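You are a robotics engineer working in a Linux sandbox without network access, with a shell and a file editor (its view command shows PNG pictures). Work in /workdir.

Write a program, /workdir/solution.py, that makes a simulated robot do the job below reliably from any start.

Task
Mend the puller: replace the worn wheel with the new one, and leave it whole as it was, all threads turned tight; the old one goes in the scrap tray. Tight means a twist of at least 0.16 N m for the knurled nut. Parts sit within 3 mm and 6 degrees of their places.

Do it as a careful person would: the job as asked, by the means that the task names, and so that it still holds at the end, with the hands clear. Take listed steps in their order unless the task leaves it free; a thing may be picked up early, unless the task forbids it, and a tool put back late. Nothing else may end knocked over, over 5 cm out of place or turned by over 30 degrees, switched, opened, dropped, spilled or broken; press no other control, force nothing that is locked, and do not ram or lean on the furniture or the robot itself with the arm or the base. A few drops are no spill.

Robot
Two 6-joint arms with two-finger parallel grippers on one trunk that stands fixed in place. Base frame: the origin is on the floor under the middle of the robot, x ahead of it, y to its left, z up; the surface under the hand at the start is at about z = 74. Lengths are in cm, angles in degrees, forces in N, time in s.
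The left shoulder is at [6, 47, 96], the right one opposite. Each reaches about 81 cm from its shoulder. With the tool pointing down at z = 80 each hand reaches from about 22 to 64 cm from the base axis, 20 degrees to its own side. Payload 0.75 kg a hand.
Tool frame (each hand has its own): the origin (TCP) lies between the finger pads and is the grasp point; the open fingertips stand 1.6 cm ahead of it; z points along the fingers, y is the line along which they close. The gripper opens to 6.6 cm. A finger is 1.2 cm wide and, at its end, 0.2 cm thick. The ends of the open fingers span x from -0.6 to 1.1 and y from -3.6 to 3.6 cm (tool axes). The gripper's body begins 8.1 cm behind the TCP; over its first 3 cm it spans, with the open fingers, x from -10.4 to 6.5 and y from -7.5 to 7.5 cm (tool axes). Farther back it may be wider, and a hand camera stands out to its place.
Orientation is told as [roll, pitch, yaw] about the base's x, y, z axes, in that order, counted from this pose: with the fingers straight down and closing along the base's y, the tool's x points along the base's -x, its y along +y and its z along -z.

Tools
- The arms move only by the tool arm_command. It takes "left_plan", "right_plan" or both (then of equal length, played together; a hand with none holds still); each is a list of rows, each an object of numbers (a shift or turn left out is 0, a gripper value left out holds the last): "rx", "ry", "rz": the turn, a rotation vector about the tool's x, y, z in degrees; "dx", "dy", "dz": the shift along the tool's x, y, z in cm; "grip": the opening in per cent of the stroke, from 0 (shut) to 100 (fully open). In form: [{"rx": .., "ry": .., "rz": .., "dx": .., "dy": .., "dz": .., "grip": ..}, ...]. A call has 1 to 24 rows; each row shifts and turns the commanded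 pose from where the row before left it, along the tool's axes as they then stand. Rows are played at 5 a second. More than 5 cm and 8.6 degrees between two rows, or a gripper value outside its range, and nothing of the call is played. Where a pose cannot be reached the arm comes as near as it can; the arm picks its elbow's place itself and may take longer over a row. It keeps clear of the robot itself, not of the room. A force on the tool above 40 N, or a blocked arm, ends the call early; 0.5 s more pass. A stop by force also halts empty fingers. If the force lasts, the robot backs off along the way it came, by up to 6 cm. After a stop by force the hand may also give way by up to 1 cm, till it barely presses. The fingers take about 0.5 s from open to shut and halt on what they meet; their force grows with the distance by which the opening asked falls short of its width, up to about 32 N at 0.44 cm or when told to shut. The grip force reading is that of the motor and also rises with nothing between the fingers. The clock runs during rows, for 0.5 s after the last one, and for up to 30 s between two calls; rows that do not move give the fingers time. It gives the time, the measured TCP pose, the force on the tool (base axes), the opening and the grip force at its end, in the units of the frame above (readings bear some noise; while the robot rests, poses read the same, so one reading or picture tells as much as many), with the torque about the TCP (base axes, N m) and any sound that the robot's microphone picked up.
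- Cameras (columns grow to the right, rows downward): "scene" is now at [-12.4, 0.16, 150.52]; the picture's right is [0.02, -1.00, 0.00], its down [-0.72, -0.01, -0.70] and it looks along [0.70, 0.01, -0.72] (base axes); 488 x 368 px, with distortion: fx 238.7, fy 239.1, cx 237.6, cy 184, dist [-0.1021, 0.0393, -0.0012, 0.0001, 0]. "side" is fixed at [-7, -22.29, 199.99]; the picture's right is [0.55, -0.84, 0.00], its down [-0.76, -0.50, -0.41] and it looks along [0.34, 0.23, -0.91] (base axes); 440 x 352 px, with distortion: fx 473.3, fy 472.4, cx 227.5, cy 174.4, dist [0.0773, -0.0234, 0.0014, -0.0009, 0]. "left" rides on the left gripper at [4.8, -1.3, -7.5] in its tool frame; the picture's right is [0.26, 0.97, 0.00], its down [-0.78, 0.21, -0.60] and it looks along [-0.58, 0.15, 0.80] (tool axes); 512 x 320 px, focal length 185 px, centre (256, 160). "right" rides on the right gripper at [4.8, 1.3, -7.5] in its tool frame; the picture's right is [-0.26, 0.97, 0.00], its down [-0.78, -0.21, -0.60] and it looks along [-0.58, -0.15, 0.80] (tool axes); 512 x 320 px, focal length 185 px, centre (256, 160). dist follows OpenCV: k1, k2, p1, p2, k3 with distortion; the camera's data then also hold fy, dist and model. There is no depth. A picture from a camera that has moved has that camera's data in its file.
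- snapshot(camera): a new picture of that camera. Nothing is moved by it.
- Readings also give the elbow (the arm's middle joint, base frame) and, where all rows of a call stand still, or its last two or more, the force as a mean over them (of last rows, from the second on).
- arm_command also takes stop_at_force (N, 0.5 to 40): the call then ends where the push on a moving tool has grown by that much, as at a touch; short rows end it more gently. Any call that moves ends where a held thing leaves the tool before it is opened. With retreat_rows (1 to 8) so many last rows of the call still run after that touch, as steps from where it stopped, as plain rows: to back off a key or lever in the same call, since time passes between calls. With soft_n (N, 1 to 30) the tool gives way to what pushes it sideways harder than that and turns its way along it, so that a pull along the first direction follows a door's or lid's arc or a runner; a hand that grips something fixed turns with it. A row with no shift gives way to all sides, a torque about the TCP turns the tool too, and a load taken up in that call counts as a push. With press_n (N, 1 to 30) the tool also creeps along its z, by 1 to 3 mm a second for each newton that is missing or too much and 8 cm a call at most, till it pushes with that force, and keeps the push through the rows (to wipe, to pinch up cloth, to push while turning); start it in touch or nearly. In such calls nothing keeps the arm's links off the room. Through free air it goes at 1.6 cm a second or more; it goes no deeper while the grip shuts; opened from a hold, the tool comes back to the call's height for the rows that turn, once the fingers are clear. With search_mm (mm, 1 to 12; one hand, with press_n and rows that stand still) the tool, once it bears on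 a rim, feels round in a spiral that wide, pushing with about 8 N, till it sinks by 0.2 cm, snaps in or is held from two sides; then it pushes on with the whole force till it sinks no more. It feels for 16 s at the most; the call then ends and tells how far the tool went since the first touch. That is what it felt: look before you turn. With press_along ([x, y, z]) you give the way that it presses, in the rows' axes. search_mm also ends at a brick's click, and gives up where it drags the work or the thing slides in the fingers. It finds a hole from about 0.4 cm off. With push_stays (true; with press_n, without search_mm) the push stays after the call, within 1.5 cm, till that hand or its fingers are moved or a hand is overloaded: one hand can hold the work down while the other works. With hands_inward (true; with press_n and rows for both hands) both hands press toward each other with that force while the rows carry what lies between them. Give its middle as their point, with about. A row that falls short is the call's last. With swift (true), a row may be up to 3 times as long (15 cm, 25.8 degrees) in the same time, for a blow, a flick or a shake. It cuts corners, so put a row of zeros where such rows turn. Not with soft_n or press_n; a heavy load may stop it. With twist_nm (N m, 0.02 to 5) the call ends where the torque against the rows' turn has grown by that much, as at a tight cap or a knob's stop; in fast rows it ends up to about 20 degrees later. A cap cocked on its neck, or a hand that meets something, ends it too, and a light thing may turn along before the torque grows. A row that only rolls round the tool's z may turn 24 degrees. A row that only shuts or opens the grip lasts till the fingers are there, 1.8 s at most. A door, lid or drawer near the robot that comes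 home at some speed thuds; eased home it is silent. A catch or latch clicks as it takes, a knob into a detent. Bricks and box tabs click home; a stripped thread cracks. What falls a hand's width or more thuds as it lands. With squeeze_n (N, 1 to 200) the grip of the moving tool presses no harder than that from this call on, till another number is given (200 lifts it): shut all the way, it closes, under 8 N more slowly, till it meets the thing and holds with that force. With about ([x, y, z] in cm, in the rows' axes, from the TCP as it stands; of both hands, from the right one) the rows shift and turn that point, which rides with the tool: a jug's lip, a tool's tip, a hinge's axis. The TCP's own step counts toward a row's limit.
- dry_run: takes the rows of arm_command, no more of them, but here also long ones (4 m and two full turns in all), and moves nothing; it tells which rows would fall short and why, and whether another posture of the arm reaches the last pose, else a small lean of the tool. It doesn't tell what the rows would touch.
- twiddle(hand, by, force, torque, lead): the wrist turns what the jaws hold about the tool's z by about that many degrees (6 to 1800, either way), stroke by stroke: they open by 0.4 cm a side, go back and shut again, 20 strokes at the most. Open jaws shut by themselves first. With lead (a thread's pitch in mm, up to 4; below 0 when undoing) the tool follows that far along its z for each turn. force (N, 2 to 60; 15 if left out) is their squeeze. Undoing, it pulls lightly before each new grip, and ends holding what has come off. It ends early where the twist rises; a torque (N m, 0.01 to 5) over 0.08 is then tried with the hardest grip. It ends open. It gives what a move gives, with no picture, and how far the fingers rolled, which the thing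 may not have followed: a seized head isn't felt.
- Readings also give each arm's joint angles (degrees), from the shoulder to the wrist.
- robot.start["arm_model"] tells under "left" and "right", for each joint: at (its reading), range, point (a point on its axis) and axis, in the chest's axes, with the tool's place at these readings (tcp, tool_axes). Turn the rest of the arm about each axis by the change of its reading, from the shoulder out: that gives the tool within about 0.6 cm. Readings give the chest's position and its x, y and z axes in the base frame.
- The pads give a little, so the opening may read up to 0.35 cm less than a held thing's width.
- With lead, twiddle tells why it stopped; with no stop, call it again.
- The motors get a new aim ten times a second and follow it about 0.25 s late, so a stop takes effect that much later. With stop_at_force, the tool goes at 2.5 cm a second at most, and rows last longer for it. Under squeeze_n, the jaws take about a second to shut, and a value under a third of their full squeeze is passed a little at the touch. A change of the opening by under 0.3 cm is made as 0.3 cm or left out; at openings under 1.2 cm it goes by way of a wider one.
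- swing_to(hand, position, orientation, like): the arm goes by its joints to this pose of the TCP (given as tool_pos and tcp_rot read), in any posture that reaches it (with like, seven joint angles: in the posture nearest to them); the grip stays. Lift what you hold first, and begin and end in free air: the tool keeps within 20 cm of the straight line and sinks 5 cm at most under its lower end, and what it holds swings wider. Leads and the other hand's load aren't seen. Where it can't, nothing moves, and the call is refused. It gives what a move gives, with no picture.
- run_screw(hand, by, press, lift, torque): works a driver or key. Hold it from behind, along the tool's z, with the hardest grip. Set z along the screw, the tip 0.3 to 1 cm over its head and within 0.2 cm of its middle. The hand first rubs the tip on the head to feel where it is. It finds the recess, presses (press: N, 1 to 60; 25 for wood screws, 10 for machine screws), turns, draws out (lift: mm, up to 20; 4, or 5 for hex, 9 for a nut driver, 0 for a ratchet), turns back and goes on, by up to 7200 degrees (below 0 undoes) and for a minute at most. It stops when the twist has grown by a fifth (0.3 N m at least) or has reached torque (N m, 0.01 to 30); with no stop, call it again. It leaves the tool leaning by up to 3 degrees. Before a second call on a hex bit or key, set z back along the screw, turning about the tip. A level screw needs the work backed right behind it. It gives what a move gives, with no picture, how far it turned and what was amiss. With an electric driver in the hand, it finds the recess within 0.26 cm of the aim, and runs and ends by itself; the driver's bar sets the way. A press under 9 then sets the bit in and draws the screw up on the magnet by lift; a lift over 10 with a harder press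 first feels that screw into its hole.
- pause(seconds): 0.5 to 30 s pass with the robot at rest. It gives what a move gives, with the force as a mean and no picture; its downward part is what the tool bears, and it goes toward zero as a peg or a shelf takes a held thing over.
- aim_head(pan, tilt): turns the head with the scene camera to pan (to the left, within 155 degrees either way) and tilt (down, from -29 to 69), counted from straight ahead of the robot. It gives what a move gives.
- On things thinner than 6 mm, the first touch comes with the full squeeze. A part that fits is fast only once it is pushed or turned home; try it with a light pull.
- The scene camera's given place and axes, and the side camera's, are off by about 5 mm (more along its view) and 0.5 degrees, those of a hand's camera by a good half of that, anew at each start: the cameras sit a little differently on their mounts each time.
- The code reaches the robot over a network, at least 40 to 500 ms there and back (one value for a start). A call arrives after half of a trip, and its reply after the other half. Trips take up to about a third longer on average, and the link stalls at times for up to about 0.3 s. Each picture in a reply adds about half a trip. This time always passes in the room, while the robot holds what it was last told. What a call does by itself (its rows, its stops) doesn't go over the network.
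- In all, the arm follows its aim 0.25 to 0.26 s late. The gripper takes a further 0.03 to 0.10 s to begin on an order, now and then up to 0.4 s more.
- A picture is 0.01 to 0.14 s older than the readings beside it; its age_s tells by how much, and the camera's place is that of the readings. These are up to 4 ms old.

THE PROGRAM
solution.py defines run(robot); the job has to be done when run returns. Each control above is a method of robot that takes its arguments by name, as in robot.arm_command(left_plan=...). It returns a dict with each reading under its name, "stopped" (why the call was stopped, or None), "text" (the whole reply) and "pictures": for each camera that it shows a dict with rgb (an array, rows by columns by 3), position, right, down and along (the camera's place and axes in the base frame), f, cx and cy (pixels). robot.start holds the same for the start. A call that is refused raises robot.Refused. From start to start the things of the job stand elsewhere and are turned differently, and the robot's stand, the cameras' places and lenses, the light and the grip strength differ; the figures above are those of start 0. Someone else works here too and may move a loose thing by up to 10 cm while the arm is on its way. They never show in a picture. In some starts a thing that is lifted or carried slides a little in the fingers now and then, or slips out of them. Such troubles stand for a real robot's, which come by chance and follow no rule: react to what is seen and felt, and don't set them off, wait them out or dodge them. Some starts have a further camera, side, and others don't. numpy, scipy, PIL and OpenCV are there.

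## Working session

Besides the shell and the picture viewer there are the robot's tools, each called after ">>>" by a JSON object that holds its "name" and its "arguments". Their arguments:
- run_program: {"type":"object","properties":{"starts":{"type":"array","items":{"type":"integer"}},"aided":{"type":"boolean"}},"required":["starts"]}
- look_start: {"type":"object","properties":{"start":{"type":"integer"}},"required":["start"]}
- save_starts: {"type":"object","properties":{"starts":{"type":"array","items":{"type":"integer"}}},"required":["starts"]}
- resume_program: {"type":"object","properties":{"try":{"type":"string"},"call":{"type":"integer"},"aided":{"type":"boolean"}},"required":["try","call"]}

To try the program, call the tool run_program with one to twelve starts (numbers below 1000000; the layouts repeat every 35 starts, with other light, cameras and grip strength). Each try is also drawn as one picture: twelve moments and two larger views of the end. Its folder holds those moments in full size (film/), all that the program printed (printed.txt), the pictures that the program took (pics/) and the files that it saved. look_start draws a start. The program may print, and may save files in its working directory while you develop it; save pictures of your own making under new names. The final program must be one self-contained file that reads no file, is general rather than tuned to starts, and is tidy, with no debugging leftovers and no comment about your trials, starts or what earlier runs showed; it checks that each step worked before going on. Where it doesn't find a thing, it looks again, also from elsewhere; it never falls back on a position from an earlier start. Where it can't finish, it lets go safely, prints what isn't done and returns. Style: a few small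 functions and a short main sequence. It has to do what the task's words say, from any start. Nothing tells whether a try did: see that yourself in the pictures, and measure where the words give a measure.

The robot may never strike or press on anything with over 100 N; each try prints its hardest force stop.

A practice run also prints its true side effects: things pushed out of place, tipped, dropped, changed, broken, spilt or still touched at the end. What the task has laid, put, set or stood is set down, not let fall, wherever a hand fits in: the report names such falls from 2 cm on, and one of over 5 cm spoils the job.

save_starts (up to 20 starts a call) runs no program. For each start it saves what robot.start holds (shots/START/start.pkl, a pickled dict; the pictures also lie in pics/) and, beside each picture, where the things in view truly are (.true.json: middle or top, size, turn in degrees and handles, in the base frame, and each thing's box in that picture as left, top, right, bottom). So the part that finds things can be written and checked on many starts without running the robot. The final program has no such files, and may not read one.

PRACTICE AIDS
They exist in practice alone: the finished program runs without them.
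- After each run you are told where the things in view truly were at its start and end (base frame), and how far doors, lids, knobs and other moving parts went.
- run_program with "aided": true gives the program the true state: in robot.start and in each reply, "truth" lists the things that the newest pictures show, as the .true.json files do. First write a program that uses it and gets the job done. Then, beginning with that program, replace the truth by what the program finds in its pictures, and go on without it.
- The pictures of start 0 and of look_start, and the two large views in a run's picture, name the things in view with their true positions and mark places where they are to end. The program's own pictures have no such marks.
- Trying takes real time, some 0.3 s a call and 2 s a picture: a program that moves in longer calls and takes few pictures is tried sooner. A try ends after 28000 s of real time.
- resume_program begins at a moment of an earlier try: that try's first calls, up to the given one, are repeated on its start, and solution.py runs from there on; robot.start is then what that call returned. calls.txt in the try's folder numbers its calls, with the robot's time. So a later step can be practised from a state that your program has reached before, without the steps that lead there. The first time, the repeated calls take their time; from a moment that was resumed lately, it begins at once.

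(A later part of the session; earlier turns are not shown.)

>>> {"name": "run_program", "arguments": {"starts": [81,82,83,84,85,86,87,88,89,90,91,92]}}

```text
start 81: the program ran to its end; ended at 597 s after 339 calls; force stops 0; side effects: none; picture: runs/048_start81/film.png
truly, at the start (base frame, cm): wheel middle [32.2, 20.7, 75.1], turned -82.0 degrees; wheel middle [43.5, 5.5, 83.1], turned -90.0 degrees; toothed pulley middle [43.5, 5.5, 85.2], turned -90.0 degrees; knurled nut middle [43.5, 5.5, 87.3], turned -90.0 degrees; worn wheel middle [43.5, 5.5, 78.5], turned -90.0 degrees; scrap tray top [44.5, -9.7, 74.4], turned -90.0 degrees; binding thread cone middle [33.5, -24.2, 82.4], turned -40.0 degrees; binding thread cone middle [46.0, -24.2, 82.4], turned 10.0 degrees; puller leaflet middle [64.5, 4.7, 87.3], turned -95.0 degrees; scrap tray middle [44.5, -9.7, 75.5], turned -90.0 degrees; binding thread cone middle [58.5, -24.2, 82.4], turned -90.0 degrees; door lever middle [76.4, 46.2, 102.1], turned to -0.0 degrees (shut 0.0, open 40.0)
truly, at the end (base frame, cm): wheel middle [43.5, 5.5, 78.5], turned -55.0 degrees; spacer sleeve middle [43.5, 5.5, 80.8], turned -80.0 degrees; wheel middle [43.5, 5.5, 83.1], turned -90.0 degrees; toothed pulley middle [43.5, 5.5, 85.2], turned -89.0 degrees; knurled nut middle [43.5, 5.5, 87.4], turned 49.0 degrees; worn wheel middle [44.3, -9.7, 75.5], turned -147.0 degrees; scrap tray top [44.6, -9.7, 74.4], turned -90.0 degrees; binding thread cone middle [33.5, -24.2, 82.4], turned -40.0 degrees; binding thread cone middle [46.0, -24.2, 82.4], turned 10.0 degrees; square post middle [55.0, -34.7, 86.6], turned -90.0 degrees; thread guide bar middle [32.0, -53.2, 75.8], turned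 -90.0 degrees; bar rest middle [32.0, -53.2, 74.7], turned -90.0 degrees; square post middle [61.0, -34.7, 86.6], turned -90.0 degrees; binding thread cone middle [58.5, -24.2, 82.4], turned -90.0 degrees; thread stand foot middle [45.0, -53.2, 79.7], turned -90.0 degrees
truly, parts that move: door lever turns from 0 (shut) to 40 (open) degrees: -0 at the start, -0 to -0 on the way, -0 at the end
The puller is mended and the worn wheel lies in the scrap tray.

start 82: the program ran to its end; ended at 604 s after 360 calls; force stops 1, the hardest at 40 N; side effects: none; picture: runs/048_start82/film.png
truly, at the start (base frame, cm): wheel middle [31.6, 20.0, 75.1], turned -45.0 degrees; wheel middle [43.5, 5.5, 83.1], turned -90.0 degrees; toothed pulley middle [43.5, 5.5, 85.2], turned -90.0 degrees; knurled nut middle [43.5, 5.5, 87.3], turned -90.0 degrees; worn wheel middle [43.5, 5.5, 78.5], turned -90.0 degrees; scrap tray top [44.5, -9.7, 74.4], turned -90.0 degrees; binding thread cone middle [33.5, -24.2, 82.4], turned -40.0 degrees; binding thread cone middle [46.0, -24.2, 82.4], turned 10.0 degrees; scrap tray middle [44.5, -9.7, 75.5], turned -90.0 degrees; binding thread cone middle [58.5, -24.2, 82.4], turned -90.0 degrees; square post middle [55.0, -34.7, 86.6], turned -90.0 degrees
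truly, at the end (base frame, cm): wheel middle [43.5, 5.5, 78.5], turned 44.0 degrees; spacer sleeve middle [43.5, 5.5, 80.8], turned -81.0 degrees; wheel middle [43.5, 5.5, 83.1], turned -90.0 degrees; toothed pulley middle [43.5, 5.6, 85.2], turned -88.0 degrees; knurled nut middle [43.5, 5.5, 87.3], turned 120.0 degrees; worn wheel middle [44.6, -10.0, 75.5], turned 168.0 degrees; scrap tray top [44.6, -9.6, 74.4], turned -90.0 degrees; binding thread cone middle [33.5, -24.2, 82.4], turned -40.0 degrees; binding thread cone middle [46.0, -24.2, 82.4], turned 10.0 degrees; square post middle [55.0, -34.7, 86.6], turned -90.0 degrees; thread guide bar middle [32.0, -53.2, 75.8], turned -90.0 degrees; bar rest middle [32.0, -53.2, 74.7], turned -90.0 degrees; square post middle [61.0, -34.7, 86.6], turned -90.0 degrees; binding thread cone middle [58.5, -24.2, 82.4], turned -90.0 degrees; thread stand foot middle [45.0, -53.2, 79.7], turned -90.0 degrees
truly, parts that move: door lever turns from 0 (shut) to 40 (open) degrees: -0 at the start, -0 to -0 on the way, -0 at the end
Setback: the right arm was held up on its way.
Setback: the worn wheel slipped out of the fingers.
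Setback: the nut did not catch the thread.
The puller is mended and the worn wheel lies in the scrap tray.

start 83: the program ran to its end; ended at 702 s after 344 calls; force stops 0; side effects: none; picture: runs/048_start83/film.png
truly, at the start (base frame, cm): wheel middle [45.3, 13.3, 75.1], turned -21.0 degrees; spacer sleeve middle [38.5, 0.5, 80.8], turned -90.0 degrees; wheel middle [38.5, 0.5, 83.1], turned -90.0 degrees; toothed pulley middle [38.5, 0.5, 85.2], turned -90.0 degrees; knurled nut middle [38.5, 0.5, 87.3], turned -90.0 degrees; worn wheel middle [38.5, 0.5, 78.5], turned -90.0 degrees; scrap tray top [39.5, -14.7, 74.4], turned -90.0 degrees; binding thread cone middle [28.5, -29.2, 82.4], turned -40.0 degrees; binding thread cone middle [41.0, -29.2, 82.4], turned 10.0 degrees; scrap tray middle [39.5, -14.7, 75.5], turned -90.0 degrees; binding thread cone middle [53.5, -29.2, 82.4], turned -90.0 degrees; square post middle [50.0, -39.7, 86.6], turned -90.0 degrees; puller leaflet middle [66.6, -1.1, 87.3], turned -94.0 degrees; square post middle [56.0, -39.7, 86.6], turned -90.0 degrees
truly, at the end (base frame, cm): wheel middle [38.5, 0.5, 78.5], turned 37.0 degrees; spacer sleeve middle [38.5, 0.5, 80.8], turned -101.0 degrees; wheel middle [38.5, 0.5, 83.1], turned -56.0 degrees; toothed pulley middle [38.5, 0.5, 85.2], turned -75.0 degrees; knurled nut middle [38.5, 0.5, 87.4], turned -36.0 degrees; worn wheel middle [39.8, -14.3, 75.5], turned -111.0 degrees; scrap tray top [39.5, -14.7, 74.4], turned -90.0 degrees; binding thread cone middle [28.5, -29.2, 82.4], turned -40.0 degrees; binding thread cone middle [41.0, -29.2, 82.4], turned 10.0 degrees; square post middle [50.0, -39.7, 86.6], turned -90.0 degrees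; square post middle [56.0, -39.7, 86.6], turned -90.0 degrees; binding thread cone middle [53.5, -29.2, 82.4], turned -90.0 degrees; scrap tray middle [39.5, -14.7, 75.5], turned -90.0 degrees; thread guide bar middle [27.0, -58.2, 75.8], turned -90.0 degrees; bar rest middle [27.0, -58.2, 74.7], turned -90.0 degrees; post holder middle [53.0, -39.7, 75.6], turned 0.0 degrees
truly, parts that move: door lever turns from 0 (shut) to 40 (open) degrees: -0 at the start, -0 to -0 on the way, -0 at the end
The puller is mended and the worn wheel lies in the scrap tray.

start 84: the program ran to its end; ended at 647 s after 336 calls; force stops 0; side effects: none; picture: runs/048_start84/film.png
truly, at the start (base frame, cm): wheel middle [38.0, 18.4, 75.1], turned 82.0 degrees; spacer sleeve middle [43.5, 5.5, 80.8], turned -90.0 degrees; wheel middle [43.5, 5.5, 83.1], turned -90.0 degrees; toothed pulley middle [43.5, 5.5, 85.2], turned -90.0 degrees; knurled nut middle [43.5, 5.5, 87.3], turned -90.0 degrees; worn wheel middle [43.5, 5.5, 78.5], turned -90.0 degrees; scrap tray top [44.5, -9.7, 74.4], turned -90.0 degrees; binding thread cone middle [33.5, -24.2, 82.4], turned -40.0 degrees; binding thread cone middle [46.0, -24.2, 82.4], turned 10.0 degrees; scrap tray middle [44.5, -9.7, 75.5], turned -90.0 degrees; binding thread cone middle [58.5, -24.2, 82.4], turned -90.0 degrees; square post middle [55.0, -34.7, 86.6], turned -90.0 degrees; square post middle [61.0, -34.7, 86.6], turned -90.0 degrees; post holder middle [58.0, -34.7, 75.6], turned 0.0 degrees
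truly, at the end (base frame, cm): wheel middle [43.5, 5.5, 78.5], turned 108.0 degrees; spacer sleeve middle [43.5, 5.5, 80.8], turned -81.0 degrees; wheel middle [43.5, 5.5, 83.1], turned -90.0 degrees; toothed pulley middle [43.5, 5.5, 85.2], turned -75.0 degrees; knurled nut middle [43.5, 5.5, 87.4], turned 66.0 degrees; worn wheel middle [44.9, -9.7, 75.5], turned -147.0 degrees; scrap tray top [44.8, -9.5, 74.4], turned -90.0 degrees; binding thread cone middle [33.5, -24.2, 82.4], turned -40.0 degrees; binding thread cone middle [46.0, -24.2, 82.4], turned 10.0 degrees; square post middle [55.0, -34.7, 86.6], turned -90.0 degrees; thread guide bar middle [32.0, -53.2, 75.8], turned -90.0 degrees; bar rest middle [32.0, -53.2, 74.7], turned -90.0 degrees; square post middle [61.0, -34.7, 86.6], turned -90.0 degrees; binding thread cone middle [58.5, -24.2, 82.4], turned -90.0 degrees; thread stand foot middle [45.0, -53.2, 79.7], turned -90.0 degrees
truly, parts that move: door lever turns from 0 (shut) to 40 (open) degrees: -0 at the start, -0 to -0 on the way, -0 at the end
The puller is mended and the worn wheel lies in the scrap tray.

start 85: the program ran to its end; ended at 653 s after 332 calls; force stops 0; side effects: none; picture: runs/048_start85/film.png
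truly, at the start (base frame, cm): wheel middle [32.1, 18.7, 75.1], turned -45.0 degrees; wheel middle [43.5, 5.5, 83.1], turned -90.0 degrees; toothed pulley middle [43.5, 5.5, 85.2], turned -90.0 degrees; knurled nut middle [43.5, 5.5, 87.3], turned -90.0 degrees; worn wheel middle [43.5, 5.5, 78.5], turned -90.0 degrees; scrap tray top [44.5, -9.7, 74.4], turned -90.0 degrees; binding thread cone middle [33.5, -24.2, 82.4], turned -40.0 degrees; binding thread cone middle [46.0, -24.2, 82.4], turned 10.0 degrees; scrap tray middle [44.5, -9.7, 75.5], turned -90.0 degrees; puller leaflet middle [65.8, 6.8, 87.3], turned -91.0 degrees; binding thread cone middle [58.5, -24.2, 82.4], turned -90.0 degrees; square post middle [55.0, -34.7, 86.6], turned -90.0 degrees
truly, at the end (base frame, cm): wheel middle [43.5, 5.5, 78.5], turned -16.0 degrees; spacer sleeve middle [43.5, 5.5, 80.8], turned -88.0 degrees; wheel middle [43.5, 5.5, 83.1], turned -90.0 degrees; toothed pulley middle [43.5, 5.5, 85.2], turned -89.0 degrees; knurled nut middle [43.5, 5.5, 87.4], turned 51.0 degrees; worn wheel middle [44.7, -9.4, 75.5], turned -122.0 degrees; scrap tray top [44.7, -9.6, 74.4], turned -90.0 degrees; binding thread cone middle [33.5, -24.2, 82.4], turned -40.0 degrees; binding thread cone middle [46.0, -24.2, 82.4], turned 10.0 degrees; square post middle [55.0, -34.7, 86.6], turned -90.0 degrees; thread guide bar middle [32.0, -53.2, 75.8], turned -90.0 degrees; square post middle [61.0, -34.7, 86.6], turned -90.0 degrees; bar rest middle [32.0, -53.2, 74.7], turned -90.0 degrees; binding thread cone middle [58.5, -24.2, 82.4], turned -90.0 degrees; thread stand foot middle [45.0, -53.2, 79.7], turned -90.0 degrees
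The puller is mended and the worn wheel lies in the scrap tray.

start 86: the program ran to its end; ended at 631 s after 319 calls; force stops 0; side effects: none; picture: runs/048_start86/film.png
truly, at the start (base frame, cm): wheel middle [30.5, 1.8, 75.1], turned 163.0 degrees; wheel middle [43.5, 10.5, 83.1], turned -90.0 degrees; toothed pulley middle [43.5, 10.5, 85.2], turned -90.0 degrees; knurled nut middle [43.5, 10.5, 87.3], turned -90.0 degrees; worn wheel middle [43.5, 10.5, 78.5], turned -90.0 degrees; scrap tray top [44.5, -4.7, 74.4], turned -90.0 degrees; binding thread cone middle [33.5, -19.2, 82.4], turned -40.0 degrees; binding thread cone middle [46.0, -19.2, 82.4], turned 10.0 degrees; scrap tray middle [44.5, -4.7, 75.5], turned -90.0 degrees; binding thread cone middle [58.5, -19.2, 82.4], turned -90.0 degrees; puller leaflet middle [65.2, 10.0, 87.3], turned -95.0 degrees; square post middle [55.0, -29.7, 86.6], turned -90.0 degrees; square post middle [61.0, -29.7, 86.6], turned -90.0 degrees; post holder middle [58.0, -29.7, 75.6], turned 0.0 degrees
truly, at the end (base frame, cm): wheel middle [43.5, 10.5, 78.5], turned 170.0 degrees; spacer sleeve middle [43.5, 10.5, 80.8], turned -89.0 degrees; wheel middle [43.5, 10.5, 83.1], turned -92.0 degrees; toothed pulley middle [43.5, 10.5, 85.2], turned -91.0 degrees; knurled nut middle [43.5, 10.5, 87.4], turned 152.0 degrees; worn wheel middle [44.2, -4.2, 75.5], turned -22.0 degrees; scrap tray top [44.5, -4.5, 74.4], turned -90.0 degrees; binding thread cone middle [33.5, -19.2, 82.4], turned -40.0 degrees; binding thread cone middle [46.0, -19.2, 82.4], turned 10.0 degrees; square post middle [55.0, -29.7, 86.6], turned -90.0 degrees; thread guide bar middle [32.0, -48.2, 75.8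], turned -90.0 degrees; bar rest middle [32.0, -48.2, 74.7], turned -90.0 degrees; square post middle [61.0, -29.7, 86.6], turned -90.0 degrees; thread stand foot middle [45.0, -48.2, 79.7], turned -90.0 degrees; binding thread cone middle [58.5, -19.2, 82.4], turned -90.0 degrees
truly, parts that move: door lever turns from 0 (shut) to 40 (open) degrees: -0 at the start, -0 to -0 on the way, -0 at the end
The puller is mended and the worn wheel lies in the scrap tray.

start 87: the program ran to its end; ended at 599 s after 329 calls; force stops 0; side effects: none; picture: runs/048_start87/film.png
truly, at the start (base frame, cm): wheel middle [31.4, 15.1, 75.1], turned 12.0 degrees; spacer sleeve middle [43.5, 5.5, 80.8], turned -90.0 degrees; wheel middle [43.5, 5.5, 83.1], turned -90.0 degrees; toothed pulley middle [43.5, 5.5, 85.2], turned -90.0 degrees; knurled nut middle [43.5, 5.5, 87.3], turned -90.0 degrees; worn wheel middle [43.5, 5.5, 78.5], turned -90.0 degrees; scrap tray top [44.5, -9.7, 74.4], turned -90.0 degrees; binding thread cone middle [33.5, -24.2, 82.4], turned -40.0 degrees; binding thread cone middle [46.0, -24.2, 82.4], turned 10.0 degrees; scrap tray middle [44.5, -9.7, 75.5], turned -90.0 degrees; binding thread cone middle [58.5, -24.2, 82.4], turned -90.0 degrees; square post middle [55.0, -34.7, 86.6], turned -90.0 degrees; puller leaflet middle [65.9, 5.8, 87.3], turned -92.0 degrees; square post middle [61.0, -34.7, 86.6], turned -90.0 degrees; post holder middle [58.0, -34.7, 75.6], turned 0.0 degrees
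truly, at the end (base frame, cm): wheel middle [43.5, 5.5, 78.5], turned -15.0 degrees; spacer sleeve middle [43.5, 5.5, 80.8], turned -4.0 degrees; wheel middle [43.5, 5.5, 83.1], turned -93.0 degrees; toothed pulley middle [43.5, 5.4, 85.2], turned -121.0 degrees; knurled nut middle [43.5, 5.5, 87.3], turned 72.0 degrees; worn wheel middle [44.3, -9.1, 75.5], turned -147.0 degrees; scrap tray top [44.5, -9.6, 74.4], turned -90.0 degrees; binding thread cone middle [33.5, -24.2, 82.4], turned -40.0 degrees; binding thread cone middle [46.0, -24.2, 82.4], turned 10.0 degrees; square post middle [55.0, -34.7, 86.6], turned -90.0 degrees; thread guide bar middle [32.0, -53.2, 75.8], turned -90.0 degrees; bar rest middle [32.0, -53.2, 74.7], turned -90.0 degrees; square post middle [61.0, -34.7, 86.6], turned -90.0 degrees; binding thread cone middle [58.5, -24.2, 82.4], turned -90.0 degrees; thread stand foot middle [45.0, -53.2, 79.7], turned -90.0 degrees
Setback: the wheel slipped out of the fingers.
The puller is mended and the worn wheel lies in the scrap tray.

start 88: the program ran to its end; ended at 606 s after 341 calls; force stops 0; side effects: none; picture: runs/048_start88/film.png
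truly, at the start (base frame, cm): wheel middle [36.0, 10.8, 75.1], turned 179.0 degrees; wheel middle [38.5, -4.5, 83.1], turned -90.0 degrees; toothed pulley middle [38.5, -4.5, 85.2], turned -90.0 degrees; knurled nut middle [38.5, -4.5, 87.3], turned -90.0 degrees; worn wheel middle [38.5, -4.5, 78.5], turned -90.0 degrees; scrap tray top [39.5, -19.7, 74.4], turned -90.0 degrees; binding thread cone middle [41.0, -34.2, 82.4], turned 10.0 degrees; binding thread cone middle [28.5, -34.2, 82.4], turned -40.0 degrees; scrap tray middle [39.5, -19.7, 75.5], turned -90.0 degrees; binding thread cone middle [53.5, -34.2, 82.4], turned -90.0 degrees; puller leaflet middle [57.2, -3.9, 87.3], turned -90.0 degrees; square post middle [50.0, -44.7, 86.6], turned -90.0 degrees; square post middle [56.0, -44.7, 86.6], turned -90.0 degrees; post holder middle [53.0, -44.7, 75.6], turned 0.0 degrees
truly, at the end (base frame, cm): wheel middle [38.5, -4.5, 78.5], turned 137.0 degrees; spacer sleeve middle [38.5, -4.5, 80.8], turned -151.0 degrees; wheel middle [38.5, -4.5, 83.1], turned -91.0 degrees; toothed pulley middle [38.5, -4.5, 85.2], turned -79.0 degrees; knurled nut middle [38.5, -4.5, 87.3], turned 57.0 degrees; worn wheel middle [39.2, -19.4, 75.5], turned -117.0 degrees; scrap tray top [39.5, -19.7, 74.4], turned -90.0 degrees; binding thread cone middle [28.5, -34.2, 82.4], turned -40.0 degrees; binding thread cone middle [41.0, -34.2, 82.4], turned 10.0 degrees; square post middle [50.0, -44.7, 86.6], turned -90.0 degrees; binding thread cone middle [53.5, -34.2, 82.4], turned -90.0 degrees; scrap tray middle [39.5, -19.7, 75.5], turned -90.0 degrees; square post middle [56.0, -44.7, 86.6], turned -90.0 degrees; door lever middle [71.4, 36.2, 102.1], turned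 to -0.0 degrees (shut 0.0, open 40.0)
truly, parts that move: door lever turns from 0 (shut) to 40 (open) degrees: -0 at the start, -0 to -0 on the way, -0 at the end
Setback: the tray is not where it was.
Setback: the sleeve is not where it was.
The puller is mended and the worn wheel lies in the scrap tray.

start 89: the program ran to its end; ended at 531 s after 330 calls; force stops 0; side effects: none; picture: runs/048_start89/film.png
truly, at the start (base frame, cm): wheel middle [40.9, 13.5, 75.1], turned -174.0 degrees; spacer sleeve middle [38.5, 0.5, 80.8], turned -90.0 degrees; wheel middle [38.5, 0.5, 83.1], turned -90.0 degrees; toothed pulley middle [38.5, 0.5, 85.2], turned -90.0 degrees; knurled nut middle [38.5, 0.5, 87.3], turned -90.0 degrees; worn wheel middle [38.5, 0.5, 78.5], turned -90.0 degrees; scrap tray top [39.5, -14.7, 74.4], turned -90.0 degrees; binding thread cone middle [28.5, -29.2, 82.4], turned -40.0 degrees; binding thread cone middle [41.0, -29.2, 82.4], turned 10.0 degrees; scrap tray middle [39.5, -14.7, 75.5], turned -90.0 degrees; binding thread cone middle [53.5, -29.2, 82.4], turned -90.0 degrees; square post middle [50.0, -39.7, 86.6], turned -90.0 degrees; square post middle [56.0, -39.7, 86.6], turned -90.0 degrees; puller leaflet middle [64.9, 0.7, 87.3], turned -88.0 degrees; post holder middle [53.0, -39.7, 75.6], turned 0.0 degrees
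truly, at the end (base frame, cm): wheel middle [38.5, 0.5, 78.5], turned -171.0 degrees; spacer sleeve middle [38.5, 0.5, 80.8], turned -89.0 degrees; wheel middle [38.5, 0.5, 83.1], turned -105.0 degrees; toothed pulley middle [38.5, 0.5, 85.2], turned -89.0 degrees; knurled nut middle [38.5, 0.5, 87.3], turned 133.0 degrees; worn wheel middle [39.7, -14.6, 75.5], turned 166.0 degrees; scrap tray top [39.6, -14.6, 74.4], turned -90.0 degrees; binding thread cone middle [28.5, -29.2, 82.4], turned -40.0 degrees; binding thread cone middle [41.0, -29.2, 82.4], turned 10.0 degrees; square post middle [50.0, -39.7, 86.6], turned -90.0 degrees; square post middle [56.0, -39.7, 86.6], turned -90.0 degrees; binding thread cone middle [53.5, -29.2, 82.4], turned -90.0 degrees; scrap tray middle [39.6, -14.6, 75.5], turned -90.0 degrees; thread guide bar middle [27.0, -58.2, 75.8], turned -90.0 degrees; bar rest middle [27.0, -58.2, 74.7], turned -90.0 degrees; post holder middle [53.0, -39.7, 75.6], turned 0.0 degrees
truly, parts that move: door lever turns from 0 (shut) to 40 (open) degrees: -0 at the start, -0 to -0 on the way, -0 at the end
The puller is mended and the worn wheel lies in the scrap tray.

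start 90: the program ran to its end; ended at 617 s after 336 calls; force stops 0; side effects: none; picture: runs/048_start90/film.png
truly, at the start (base frame, cm): wheel middle [31.4, 12.5, 75.1], turned 115.0 degrees; wheel middle [43.5, 15.5, 83.1], turned -90.0 degrees; toothed pulley middle [43.5, 15.5, 85.2], turned -90.0 degrees; knurled nut middle [43.5, 15.5, 87.3], turned -90.0 degrees; worn wheel middle [43.5, 15.5, 78.5], turned -90.0 degrees; scrap tray top [44.5, 0.3, 74.4], turned -90.0 degrees; binding thread cone middle [33.5, -14.2, 82.4], turned -40.0 degrees; binding thread cone middle [46.0, -14.2, 82.4], turned 10.0 degrees; scrap tray middle [44.5, 0.3, 75.5], turned -90.0 degrees; puller leaflet middle [65.8, 14.6, 87.3], turned -82.0 degrees; binding thread cone middle [58.5, -14.2, 82.4], turned -90.0 degrees; square post middle [55.0, -24.7, 86.6], turned -90.0 degrees
truly, at the end (base frame, cm): wheel middle [43.5, 15.5, 78.5], turned 19.0 degrees; spacer sleeve middle [43.5, 15.5, 80.8], turned -95.0 degrees; wheel middle [43.5, 15.5, 83.1], turned -106.0 degrees; toothed pulley middle [43.5, 15.5, 85.2], turned -86.0 degrees; knurled nut middle [43.5, 15.5, 87.3], turned 100.0 degrees; worn wheel middle [44.5, 1.0, 75.5], turned -24.0 degrees; scrap tray top [44.4, 0.5, 74.4], turned -89.0 degrees; binding thread cone middle [33.5, -14.2, 82.4], turned -40.0 degrees; thread guide bar middle [32.0, -43.2, 75.8], turned -90.0 degrees; square post middle [55.0, -24.7, 86.6], turned -90.0 degrees; bar rest middle [32.0, -43.2, 74.7], turned -90.0 degrees; binding thread cone middle [46.0, -14.2, 82.4], turned 10.0 degrees; thread stand foot middle [45.0, -43.2, 79.7], turned -90.0 degrees; square post middle [61.0, -24.7, 86.6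], turned -90.0 degrees
Setback: the nut slipped out of the fingers.
The puller is mended and the worn wheel lies in the scrap tray.

start 91: the program ran to its end; ended at 564 s after 337 calls; force stops 0; side effects: none; picture: runs/048_start91/film.png
truly, at the start (base frame, cm): wheel middle [43.3, 17.5, 75.1], turned 14.0 degrees; spacer sleeve middle [43.5, 5.5, 80.8], turned -90.0 degrees; wheel middle [43.5, 5.5, 83.1], turned -90.0 degrees; toothed pulley middle [43.5, 5.5, 85.2], turned -90.0 degrees; knurled nut middle [43.5, 5.5, 87.3], turned -90.0 degrees; worn wheel middle [43.5, 5.5, 78.5], turned -90.0 degrees; scrap tray top [44.5, -9.7, 74.4], turned -90.0 degrees; binding thread cone middle [33.5, -24.2, 82.4], turned -40.0 degrees; binding thread cone middle [46.0, -24.2, 82.4], turned 10.0 degrees; scrap tray middle [44.5, -9.7, 75.5], turned -90.0 degrees; puller leaflet middle [67.0, 3.9, 87.3], turned -87.0 degrees; binding thread cone middle [58.5, -24.2, 82.4], turned -90.0 degrees; square post middle [55.0, -34.7, 86.6], turned -90.0 degrees
truly, at the end (base frame, cm): wheel middle [43.5, 5.5, 78.5], turned 20.0 degrees; spacer sleeve middle [43.5, 5.5, 80.8], turned -50.0 degrees; wheel middle [43.5, 5.5, 83.1], turned -80.0 degrees; toothed pulley middle [43.5, 5.5, 85.2], turned -89.0 degrees; knurled nut middle [43.5, 5.5, 87.3], turned 50.0 degrees; worn wheel middle [44.9, -9.7, 75.5], turned -124.0 degrees; scrap tray top [44.6, -9.6, 74.4], turned -90.0 degrees; binding thread cone middle [33.5, -24.2, 82.4], turned -40.0 degrees; binding thread cone middle [46.0, -24.2, 82.4], turned 10.0 degrees; square post middle [55.0, -34.7, 86.6], turned -90.0 degrees; thread guide bar middle [32.0, -53.2, 75.8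], turned -90.0 degrees; square post middle [61.0, -34.7, 86.6], turned -90.0 degrees; bar rest middle [32.0, -53.2, 74.7], turned -90.0 degrees; binding thread cone middle [58.5, -24.2, 82.4], turned -90.0 degrees; thread stand foot middle [45.0, -53.2, 79.7], turned -90.0 degrees
The puller is mended and the worn wheel lies in the scrap tray.

start 92: the program ran to its end; ended at 624 s after 374 calls; force stops 1, the hardest at 40 N; side effects: none; picture: runs/048_start92/film.png
truly, at the start (base frame, cm): wheel middle [38.5, 14.3, 75.1], turned -72.0 degrees; wheel middle [38.5, 0.5, 83.1], turned -90.0 degrees; toothed pulley middle [38.5, 0.5, 85.2], turned -90.0 degrees; knurled nut middle [38.5, 0.5, 87.3], turned -90.0 degrees; worn wheel middle [38.5, 0.5, 78.5], turned -90.0 degrees; scrap tray top [39.5, -14.7, 74.4], turned -90.0 degrees; binding thread cone middle [28.5, -29.2, 82.4], turned -40.0 degrees; binding thread cone middle [41.0, -29.2, 82.4], turned 10.0 degrees; scrap tray middle [39.5, -14.7, 75.5], turned -90.0 degrees; binding thread cone middle [53.5, -29.2, 82.4], turned -90.0 degrees; square post middle [50.0, -39.7, 86.6], turned -90.0 degrees; puller leaflet middle [60.8, -1.4, 87.3], turned -90.0 degrees; square post middle [56.0, -39.7, 86.6], turned -90.0 degrees; door lever middle [71.4, 41.1, 102.1], turned to -0.0 degrees (shut 0.0, open 40.0); post holder middle [53.0, -39.7, 75.6], turned 0.0 degrees
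truly, at the end (base frame, cm): wheel middle [38.5, 0.5, 78.5], turned -98.0 degrees; spacer sleeve middle [38.5, 0.5, 80.8], turned -96.0 degrees; wheel middle [38.5, 0.5, 83.1], turned -105.0 degrees; toothed pulley middle [38.5, 0.5, 85.2], turned -88.0 degrees; knurled nut middle [38.5, 0.5, 87.4], turned 25.0 degrees; worn wheel middle [40.1, -14.8, 75.5], turned -180.0 degrees; scrap tray top [39.6, -14.6, 74.4], turned -90.0 degrees; binding thread cone middle [28.5, -29.2, 82.4], turned -40.0 degrees; binding thread cone middle [41.0, -29.2, 82.4], turned 10.0 degrees; square post middle [50.0, -39.7, 86.6], turned -90.0 degrees; square post middle [56.0, -39.7, 86.6], turned -90.0 degrees; binding thread cone middle [53.5, -29.2, 82.4], turned -90.0 degrees; scrap tray middle [39.6, -14.6, 75.5], turned -90.0 degrees; thread guide bar middle [27.0, -58.2, 75.8], turned -90.0 degrees; post holder middle [53.0, -39.7, 75.6], turned 0.0 degrees; bar rest middle [27.0, -58.2, 74.7], turned -90.0 degrees
truly, parts that move: door lever turns from 0 (shut) to 40 (open) degrees: -0 at the start, -0 to -0 on the way, -0 at the end
Setback: the nut slipped out of the fingers.
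Setback: the nut slipped out of the fingers.
The puller is mended and the worn wheel lies in the scrap tray.
```

```bash
cd /workdir && cmp solution.py dev/main.py && cmp solution.py dev/main_v47.py && echo same && wc -l solution.py && grep -nE "truth|open\(|pickle|np\.load|imwrite|imread|start [0-9]" solution.py; python3 -m pyflakes solution.py 2>/dev/null; ls runs | tail -14
```

```text
same
1307 solution.py
047_start67
047_start97
048_start81
048_start82
048_start83
048_start84
048_start85
048_start86
048_start87
048_start88
048_start89
048_start90
048_start91
048_start92
```

```bash
cd /workdir && for d in runs/048_*; do echo "== $d"; cat $d/printed.txt 2>/dev/null | head -20; done
```

```text
== runs/048_start81
The puller is mended and the worn wheel lies in the scrap tray.
== runs/048_start82
Setback: the right arm was held up on its way.
Setback: the worn wheel slipped out of the fingers.
Setback: the nut did not catch the thread.
The puller is mended and the worn wheel lies in the scrap tray.
== runs/048_start83
The puller is mended and the worn wheel lies in the scrap tray.
== runs/048_start84
The puller is mended and the worn wheel lies in the scrap tray.
== runs/048_start85
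The puller is mended and the worn wheel lies in the scrap tray.
== runs/048_start86
The puller is mended and the worn wheel lies in the scrap tray.
== runs/048_start87
Setback: the wheel slipped out of the fingers.
The puller is mended and the worn wheel lies in the scrap tray.
== runs/048_start88
Setback: the tray is not where it was.
Setback: the sleeve is not where it was.
The puller is mended and the worn wheel lies in the scrap tray.
== runs/048_start89
The puller is mended and the worn wheel lies in the scrap tray.
== runs/048_start90
Setback: the nut slipped out of the fingers.
The puller is mended and the worn wheel lies in the scrap tray.
== runs/048_start91
The puller is mended and the worn wheel lies in the scrap tray.
== runs/048_start92
Setback: the nut slipped out of the fingers.
Setback: the nut slipped out of the fingers.
The puller is mended and the worn wheel lies in the scrap tray.
```

```bash
cd /workdir && ls runs/048_start82 runs/048_start92 | head -40; for s in 82 92; do echo "== $s"; wc -l runs/048_start$s/calls.txt; grep -niE "force|stop|block|slid|left the|thud" runs/048_start$s/calls.txt | cut -c1-220 | head -40; done
```

```text
runs/048_start82:
calls.txt
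film
film.png
pics
printed.txt
solution.py

runs/048_start92:
calls.txt
film
film.png
pics
printed.txt
solution.py
== 82
360 runs/048_start82/calls.txt
== 92
374 runs/048_start92/calls.txt
```

```bash
cd /workdir && sed -n 1,330p solution.py
```

```text
"""Mend the puller: take its stack apart, scrap the worn wheel, rebuild it with the new one, tighten the nut.

Lengths are in cm and angles in degrees. Poses are 4 x 4 matrices in the base frame.
"""
from collections import namedtuple

import cv2
import numpy as np
from numpy.linalg import inv, norm
from scipy import ndimage
from scipy.spatial.transform import Rotation

# ---------------------------------------------------------------- the things and the hand

TABLE = 74.0
UP = np.array([0.0, 0.0, 1.0])
DOWN = np.diag([-1.0, 1.0, -1.0])

# Colours, as ranges of log(red / green), log(blue / green) and log(green) counted from the bench's wood.
WOOD_TONE = (0.2, -0.32, 5.08)
COLOURS = {
    'wood': ((-0.09, 0.11), (-0.13, 0.11), (-0.55, 0.3)),
    'plate': ((-0.5, -0.17), (0.28, 0.7), (-1.1, -0.1)),
    'yellow': ((-0.3, -0.03), (-2.0, -0.12), (0.0, 1.0)),
    'red': ((0.5, 1.6), (-0.05, 0.5), (-2.0, -0.3)),
    'orange': ((0.08, 0.9), (-2.0, -0.1), (-0.9, 0.3)),
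    'brown': ((0.08, 0.4), (-0.3, 0.12), (-1.4, -0.15)),
    'brass': ((-0.15, 0.3), (-1.5, -0.14), (-1.2, 0.5)),
    'steel': ((-0.3, 0.0), (0.08, 0.45), (-0.9, 0.8)),
    'graphite': ((-0.25, 0.08), (0.02, 0.4), (-2.2, -0.4)),
    'dark': ((-1.0, 1.0), (-1.0, 1.0), (-3.0, -0.5)),
    'black': ((-0.4, 0.5), (-0.3, 0.5), (-3.0, -1.0)),
}
# Changes of RGB across an edge whose two sides are known.
ONTO_PLATE, ONTO_LABEL, ONTO_HUB, ANY = (-90, -48, 13), (145, 118, -58), (0, 90, 160), (0, 0, 0)

# body and collars: (from, to, radius); rings: (height, radius, change); face: (radius, colour) on the top.
Shape = namedtuple('Shape', 'height body rings face collars', defaults=[()])
HUB_RINGS = [(2.2, 1.87, ONTO_HUB), (2.25, 1.15, ANY)]
WHEEL = Shape(2.2, (0.12, 2.1, 2.77), HUB_RINGS, [(2.35, 'orange'), (1.5, 'steel'), (0.4, 'dark')])
SHAPES = {
    'new wheel': WHEEL,
    'wheel': WHEEL,
    'worn wheel': Shape(2.2, (0.1, 2.06, 2.74), HUB_RINGS, [(2.35, 'brown'), (1.5, 'steel'), (0.4, 'dark')]),
    'sleeve': Shape(2.4, (0.14, 2.31, 1.57), [(2.4, 1.14, ANY)], [(1.35, 'brass'), (0.5, 'dark')]),
    'pulley': Shape(2.1, (0.1, 2.08, 2.21), [], [(1.85, 'graphite'), (1.35, 'graphite'), (0.4, 'dark')]),
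    'nut': Shape(2.0, (0.68, 1.95, 1.81), [(2.0, 0.61, ANY), (0, 0.61, ANY)],
                 [(1.4, 'steel'), (1.0, 'steel'), (0.2, 'dark')], [(0, 0.68, 1.4)]),
}
SEATS = [3.4, 5.6, 8.0, 10.2, 12.3]
SHAFT = [(0.8, 1.0, 3.28), (1.0, 3.4, 2.0), (3.4, 11.91, 0.98), (11.91, 13.8, 0.6)]
TIP, THREAD_START, PITCH = 14.05, 13.4, 0.175
TRAY_FLOOR = 0.4
TRAVEL = TABLE + 19.5

STROKE, REACH = 6.59, 59.3
GENTLE, FIRM = 9, 200
SWEEP, TIGHT = 310, 0.3
PAD, WRIST = np.array([0.0, 0.0, 1.0]), np.array([0.0, 0.0, -20.0])
# The hand as balls (x, y, z, radius) in the tool frame, with the room that it sweeps when it is drawn back.
HAND = np.array([(x, s * y, z, r) for s in (-1, 1) for x, y, z, r in (
    (0.2, 3.6, 1.2, 0.6), (0, 4.3, -1.2, 1.4), (0, 5, -4.5, 2.6), (0, 5, -9.5, 3.6), (0, 5, -14, 3.2), (0, 5, -18, 3))]
    + [(0, 0, -9.5, 3.6), (-7.5, 0, -11.5, 3.8), (4.8, 0, -8.5, 2.3), (4.8, 0, -15, 2.3), (0, 0, -20, 4.5)])
# The robot's own stand, with the room that the arms keep round it.
STAND = np.array([(x, y, TABLE + z) for x, z in ((13.5, 14), (14.5, 6), (16.5, 2.5)) for y in range(-60, 61, 2)])


class Setback(Exception):
    """A step went wrong, and may be tried again."""


class Stuck(Exception):
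    """The job cannot go on."""


# ---------------------------------------------------------------- geometry

def turn(degrees):
    return Rotation.from_rotvec(np.asarray(degrees, float), degrees=True).as_matrix()


def rotvec(T):
    return Rotation.from_matrix(T[:3, :3]).as_rotvec(degrees=True)


def axes_of(columns):
    return Rotation.from_matrix(np.array(columns, float).T).as_matrix()


def tool_axes(roll_pitch_yaw):
    return Rotation.from_euler('xyz', roll_pitch_yaw, degrees=True).as_matrix() @ DOWN


def frame(place=(0, 0, 0), axes=np.eye(3)):
    T = np.eye(4)
    T[:3, :3], T[:3, 3] = axes, place
    return T


def apply(T, points):
    return np.asarray(points, float) @ T[:3, :3].T + T[:3, 3]


def nudged(T, x):
    return T @ frame(x[:3], turn(x[3:6]))


def raised(T, by):
    return frame(by * UP) @ T


def backed(T, by):
    return T @ frame(-by * UP)


def rolled(T, by):
    return T @ frame(axes=turn(by * UP))


def way(A, B):
    """The shift and the turn from pose A to pose B, in base axes."""
    return np.r_[B[:3, 3] - A[:3, 3], rotvec(B @ inv(A))]


def rows_between(A, B):
    """The rows of arm_command that lead from pose A to pose B."""
    shift, spin = (inv(A) @ B)[:3, 3], rotvec(inv(A) @ B)
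    n = int(max(np.ceil(norm(shift) / 4.8), np.ceil(norm(spin) / 8.4), 1))
    return [dict(zip(('dx', 'dy', 'dz', 'rx', 'ry', 'rz'), (np.r_[shift, spin] / n).tolist()))] * n


def ring(radius, z, n=12):
    a = np.arange(n) * 2 * np.pi / n
    return np.c_[radius * np.cos(a), radius * np.sin(a), np.full(n, z)]


def square(half, z, n=5):
    s = np.linspace(-half, half, n, endpoint=False)
    side = np.c_[s, np.full(n, -half), np.full(n, z)]
    return np.vstack([side @ turn(a * UP).T for a in (0, 90, 180, 270)])


def grid(centre, reach, step):
    s = np.arange(-reach, reach + step / 2, step)
    x, y = np.meshgrid(s, s, indexing='ij')
    return np.stack([x, y, 0 * x], -1) + centre


def outline(name, margin=0.0):
    shape = SHAPES[name]
    return np.vstack([ring(radius + margin, z, 24) for *ends, radius in (shape.body, *shape.collars) for z in ends])


def middle(name, pose):
    return apply(pose, np.mean(SHAPES[name].body[:2]) * UP)


def postures(name, foot, on_side):
    """The poses in which a part can rest on a point, on its side or on a face; only the nut's two faces differ."""
    if on_side:
        lying = frame(SHAPES[name].body[2] * UP, turn((0, -90, 0))) @ frame(-middle(name, frame()))
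        return [rolled(frame(foot), a) @ lying for a in range(0, 360, 20)]
    return [frame(foot)] + [frame(foot + SHAPES[name].height * UP, DOWN)] * (name == 'nut')


# ---------------------------------------------------------------- pictures

class Picture:
    def __init__(self, data):
        self.rgb = np.asarray(data['rgb'], np.float32)
        self.pose = frame(data['position'], axes_of([data['right'], data['down'], data['along']]))
        self.focus = np.array([data['f'], data.get('fy', data['f'])])
        self.centre = np.array([data['cx'], data['cy']]) - 0.5
        self.dist = data.get('dist')
        self.hidden = np.ones(self.rgb.shape[:2], np.uint8)
        self.hidden[2:-2, 2:-2] = 0
        red, green, blue = np.log(self.rgb + 12).transpose(2, 0, 1)
        tones, wood = np.dstack([red - green, blue - green, green]), WOOD_TONE
        uv = self.project(apply(inv(self.pose), grid((42, 0, TABLE), 32, 0.5)[28:100]))
        samples = self.pick(tones, uv[self.shows(uv)])
        for width in (1.8, 1.4, 1, 1):
            near = samples[(abs(samples - wood) < width * np.array([0.08, 0.07, 0.4])).all(-1)]
            wood = np.median(near, 0) if len(near) > 100 else wood
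        self.tones = tones - wood

    def project(self, points):
        """The pixels of points given in the camera's frame."""
        xy = points[..., :2] / np.maximum(points[..., 2:], 0.3)
        if self.dist is not None:
            k1, k2, p1, p2, k3 = self.dist
            x, y = np.clip(xy[..., 0], -2, 2), np.clip(xy[..., 1], -2, 2)
            r2 = x * x + y * y
            k = 1 + k1 * r2 + k2 * r2 ** 2 + k3 * r2 ** 3
            xy = np.stack([x * k + 2 * p1 * x * y + p2 * (r2 + 2 * x * x),
                           y * k + p1 * (r2 + 2 * y * y) + 2 * p2 * x * y], -1)
        return self.centre + self.focus * xy

    @staticmethod
    def sample(image, uv):
        return cv2.remap(image, uv.astype(np.float32), None, cv2.INTER_LINEAR, borderMode=cv2.BORDER_REPLICATE)

    @staticmethod
    def pick(image, uv):
        x, y = np.moveaxis(np.clip(np.rint(uv), 0, (image.shape[1] - 1, image.shape[0] - 1)).astype(int), -1, 0)
        return image[y, x]

    def shows(self, uv):
        return self.pick(self.hidden, uv) == 0

    def hide(self, points):
        hull = cv2.convexHull(np.rint(np.clip(self.project(points), -3000, 3000)).astype(np.int32))
        cv2.fillConvexPoly(self.hidden, hull, 1)
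        cv2.polylines(self.hidden, [hull], True, 1, 4)

    def has(self, colours, points):
        """For points in the base frame: where the picture shows one of these colours, and where it shows anything."""
        uv = self.project(apply(inv(self.pose), points))
        low, high = np.array([COLOURS[name] for name in colours.split()]).transpose(2, 0, 1)
        tones, seen = self.pick(self.tones, uv)[..., None, :], self.shows(uv)
        return ((tones > low) & (tones < high)).all(-1).any(-1) & seen, seen

    def share(self, colours, points):
        hits, seen = self.has(colours, points)
        return (hits.mean(-1) + 0.03) / (seen.mean(-1) + 0.1)


def match(picture, swatches, places, yaws=(0,)):
    """The pose, among these places and yaws, where a thing's coloured swatches fit best, and how well (0 to 1)."""
    places, best = places.reshape(-1, 1, 3), (None, -1)
    for yaw in yaws:
        axes = turn(yaw * UP)
        shares = [picture.share(colour, places + points @ axes.T) for colour, points in swatches]
        score = np.exp(np.log(np.maximum(shares, 0.02)).mean(0))
        if score.max() > best[1]:
            near = norm(places[:, 0] - places[score.argmax(), 0], axis=1) < 1.5
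            best = frame(places[near & (score > 0.93 * score.max()), 0].mean(0), axes), score.max()
    return best


PULLER_SWATCHES = [('plate', np.array([(x, y, 0.8) for x in (-3.5, -1, 1.5, 4) for y in (-5, -4.2, 4.2, 5)])),
                   ('yellow', np.array([(-4.5, y, 0.8) for y in np.linspace(-2.7, 2.7, 7)])),
                   ('wood', square(7.3, 0)), ('black', ring(0.8, 9.9, 6))]
TRAY_SWATCHES = [('red', np.vstack([square(4, TRAY_FLOOR), square(1.5, TRAY_FLOOR, 2)])),
                 ('red', square(5.3, 2.6, 8)), ('wood', square(7.2, 1.5, 8))]


def part_swatches(name, on_side):
    shape, radius = SHAPES[name], SHAPES[name].body[2]
    if on_side:
        return [(shape.face[0][1], ring(0.7, 1.6 * radius)), ('wood red plate', ring(radius + 1.5, radius))]
    return [(colour, ring(r, shape.height)) for r, colour in shape.face] + [('wood red plate', ring(radius + 1.5, 1))]


# ---------------------------------------------------------------- edge models: rows of point, direction, change

def segment(a, b, n, change=ANY, trim=0.06):
    a, b = np.array(a, float), np.array(b, float)
    points = a + (b - a) * np.linspace(trim, 1 - trim, n)[:, None]
    return np.c_[points, np.tile((b - a) / norm(b - a), (n, 1)), np.tile(change, (n, 1))]


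def circle(z, radius, change=ANY):
    points = ring(radius, z, int(20 + 10 * radius))
    return np.c_[points, np.cross(UP, points) / radius, np.tile(change, (len(points), 1))]


def flanks(z0, z1, radius, eye):
    towards, aside = np.arctan2(eye[1], eye[0]), np.arccos(radius / max(norm(eye[:2]), radius))
    feet = [radius * np.array([np.cos(a), np.sin(a), 0]) for a in (towards - aside, towards + aside)]
    return np.vstack([segment(foot + z0 * UP, foot + z1 * UP, 5, trim=0.15) for foot in feet])


def in_sight(edges, eye, cylinders, slack=0.03):
    """The edges that none of these upright cylinders hides from the eye."""
    points, ray = edges[:, :3], eye - edges[:, :3] + 1e-9
    nearest = -(points[:, :2] * ray[:, :2]).sum(1) / (ray[:, :2] ** 2).sum(1)
    hidden = np.zeros(len(points), bool)
    for z0, z1, radius in cylinders:
        ends = np.sort(np.c_[z0 + slack - points[:, 2], z1 - slack - points[:, 2]] / ray[:, 2:], axis=1)
        low, high = np.maximum(ends[:, 0], 0), np.minimum(ends[:, 1], 1)
        closest = points[:, :2] + np.clip(nearest, low, high)[:, None] * ray[:, :2]
        hidden |= (high > low) & (norm(closest, axis=1) < radius - slack)
    return edges[~hidden]


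def part_edges(name, eye, z=0.0):
    shape = SHAPES[name]
    solid = np.add([shape.body, *shape.collars], (z, z, 0))
    edges = [circle(z + height, r, change) for height, r, change in shape.rings]
    for z0, z1, radius in solid:
        edges += [circle(z0, radius), circle(z1, radius), flanks(z0, z1, radius, eye)]
    return in_sight(np.vstack(edges), eye, solid)


def plate_edges(eye):
    edges, corners = [], np.array([(-6, -6), (6, -6), (6, 6), (-6, 6)])
    for a, b in zip(corners, np.roll(corners, -1, 0)):
        z = 0 if (a + b) @ eye[:2] > 72 else 0.8
        edges.append(segment((*a, z), (*b, z), 24, ONTO_PLATE))
    label = np.array([(-5.14, -3.17, 0.8), (-3.89, -3.17, 0.8), (-3.89, 3.17, 0.8), (-5.14, 3.17, 0.8)])
    for a, b, n in zip(label, np.roll(label, -1, 0), (3, 14, 3, 14)):
        edges.append(segment(a, b, n, ONTO_LABEL, 0.8 / n))
    return np.vstack(edges)


def puller_edges(stack, eye):
    solid = SHAFT + [np.add(SHAPES[name].body, (z, z, 0)) for name, z in stack.items()]
    edges = [circle(1.0, 3.28)] + [part_edges(name, eye, z) for name, z in stack.items()]
    if 'nut' not in stack:
        edges += [circle(11.91, 0.98), circle(TIP, 0.5), flanks(12.3, 13.8, 0.6, eye)]
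    return np.vstack([in_sight(plate_edges(eye), eye, solid, -0.15), in_sight(np.vstack(edges), eye, solid)])


def finger_edges(width):
    edges = []
    for s in (-1, 1):
        near, far = (np.array([x, s * (width / 2 + 0.073), 1.82]) for x in (0.8, -0.255))
        change = np.full(3, -60.0 * s)
        edges += [segment(near + (0.436, 0.76 * s, -2), near, 12, change, 0.1), segment(near, far, 5, change, 0.2),
                  segment(far, far + (-1.208, 0.288 * s, -4), 14, change, 0.1)]
    return np.vstack(edges)


def finger_hulls(width):
    tip = ((0.8, 0.07, 1.82), (-0.26, 0.07, 1.82), (-2.2, 0.4, -5), (2, 2.2, -3.8), (2, 0.3, -5), (0, 3, -5))
    root = ((2.6, 0.8, -3.9), (2.6, 3.2, -3.9), (2.6, 3.2, -6), (-2.5, 0.4, -5), (-2.5, 0.4, -7.5), (2.6, 0.4, -6),
            (2, 0.5, -3.4))
    return [[(x, s * (width / 2 + y), z) for x, y, z in hull] for s in (-1, 1) for hull in (tip, root)]
```

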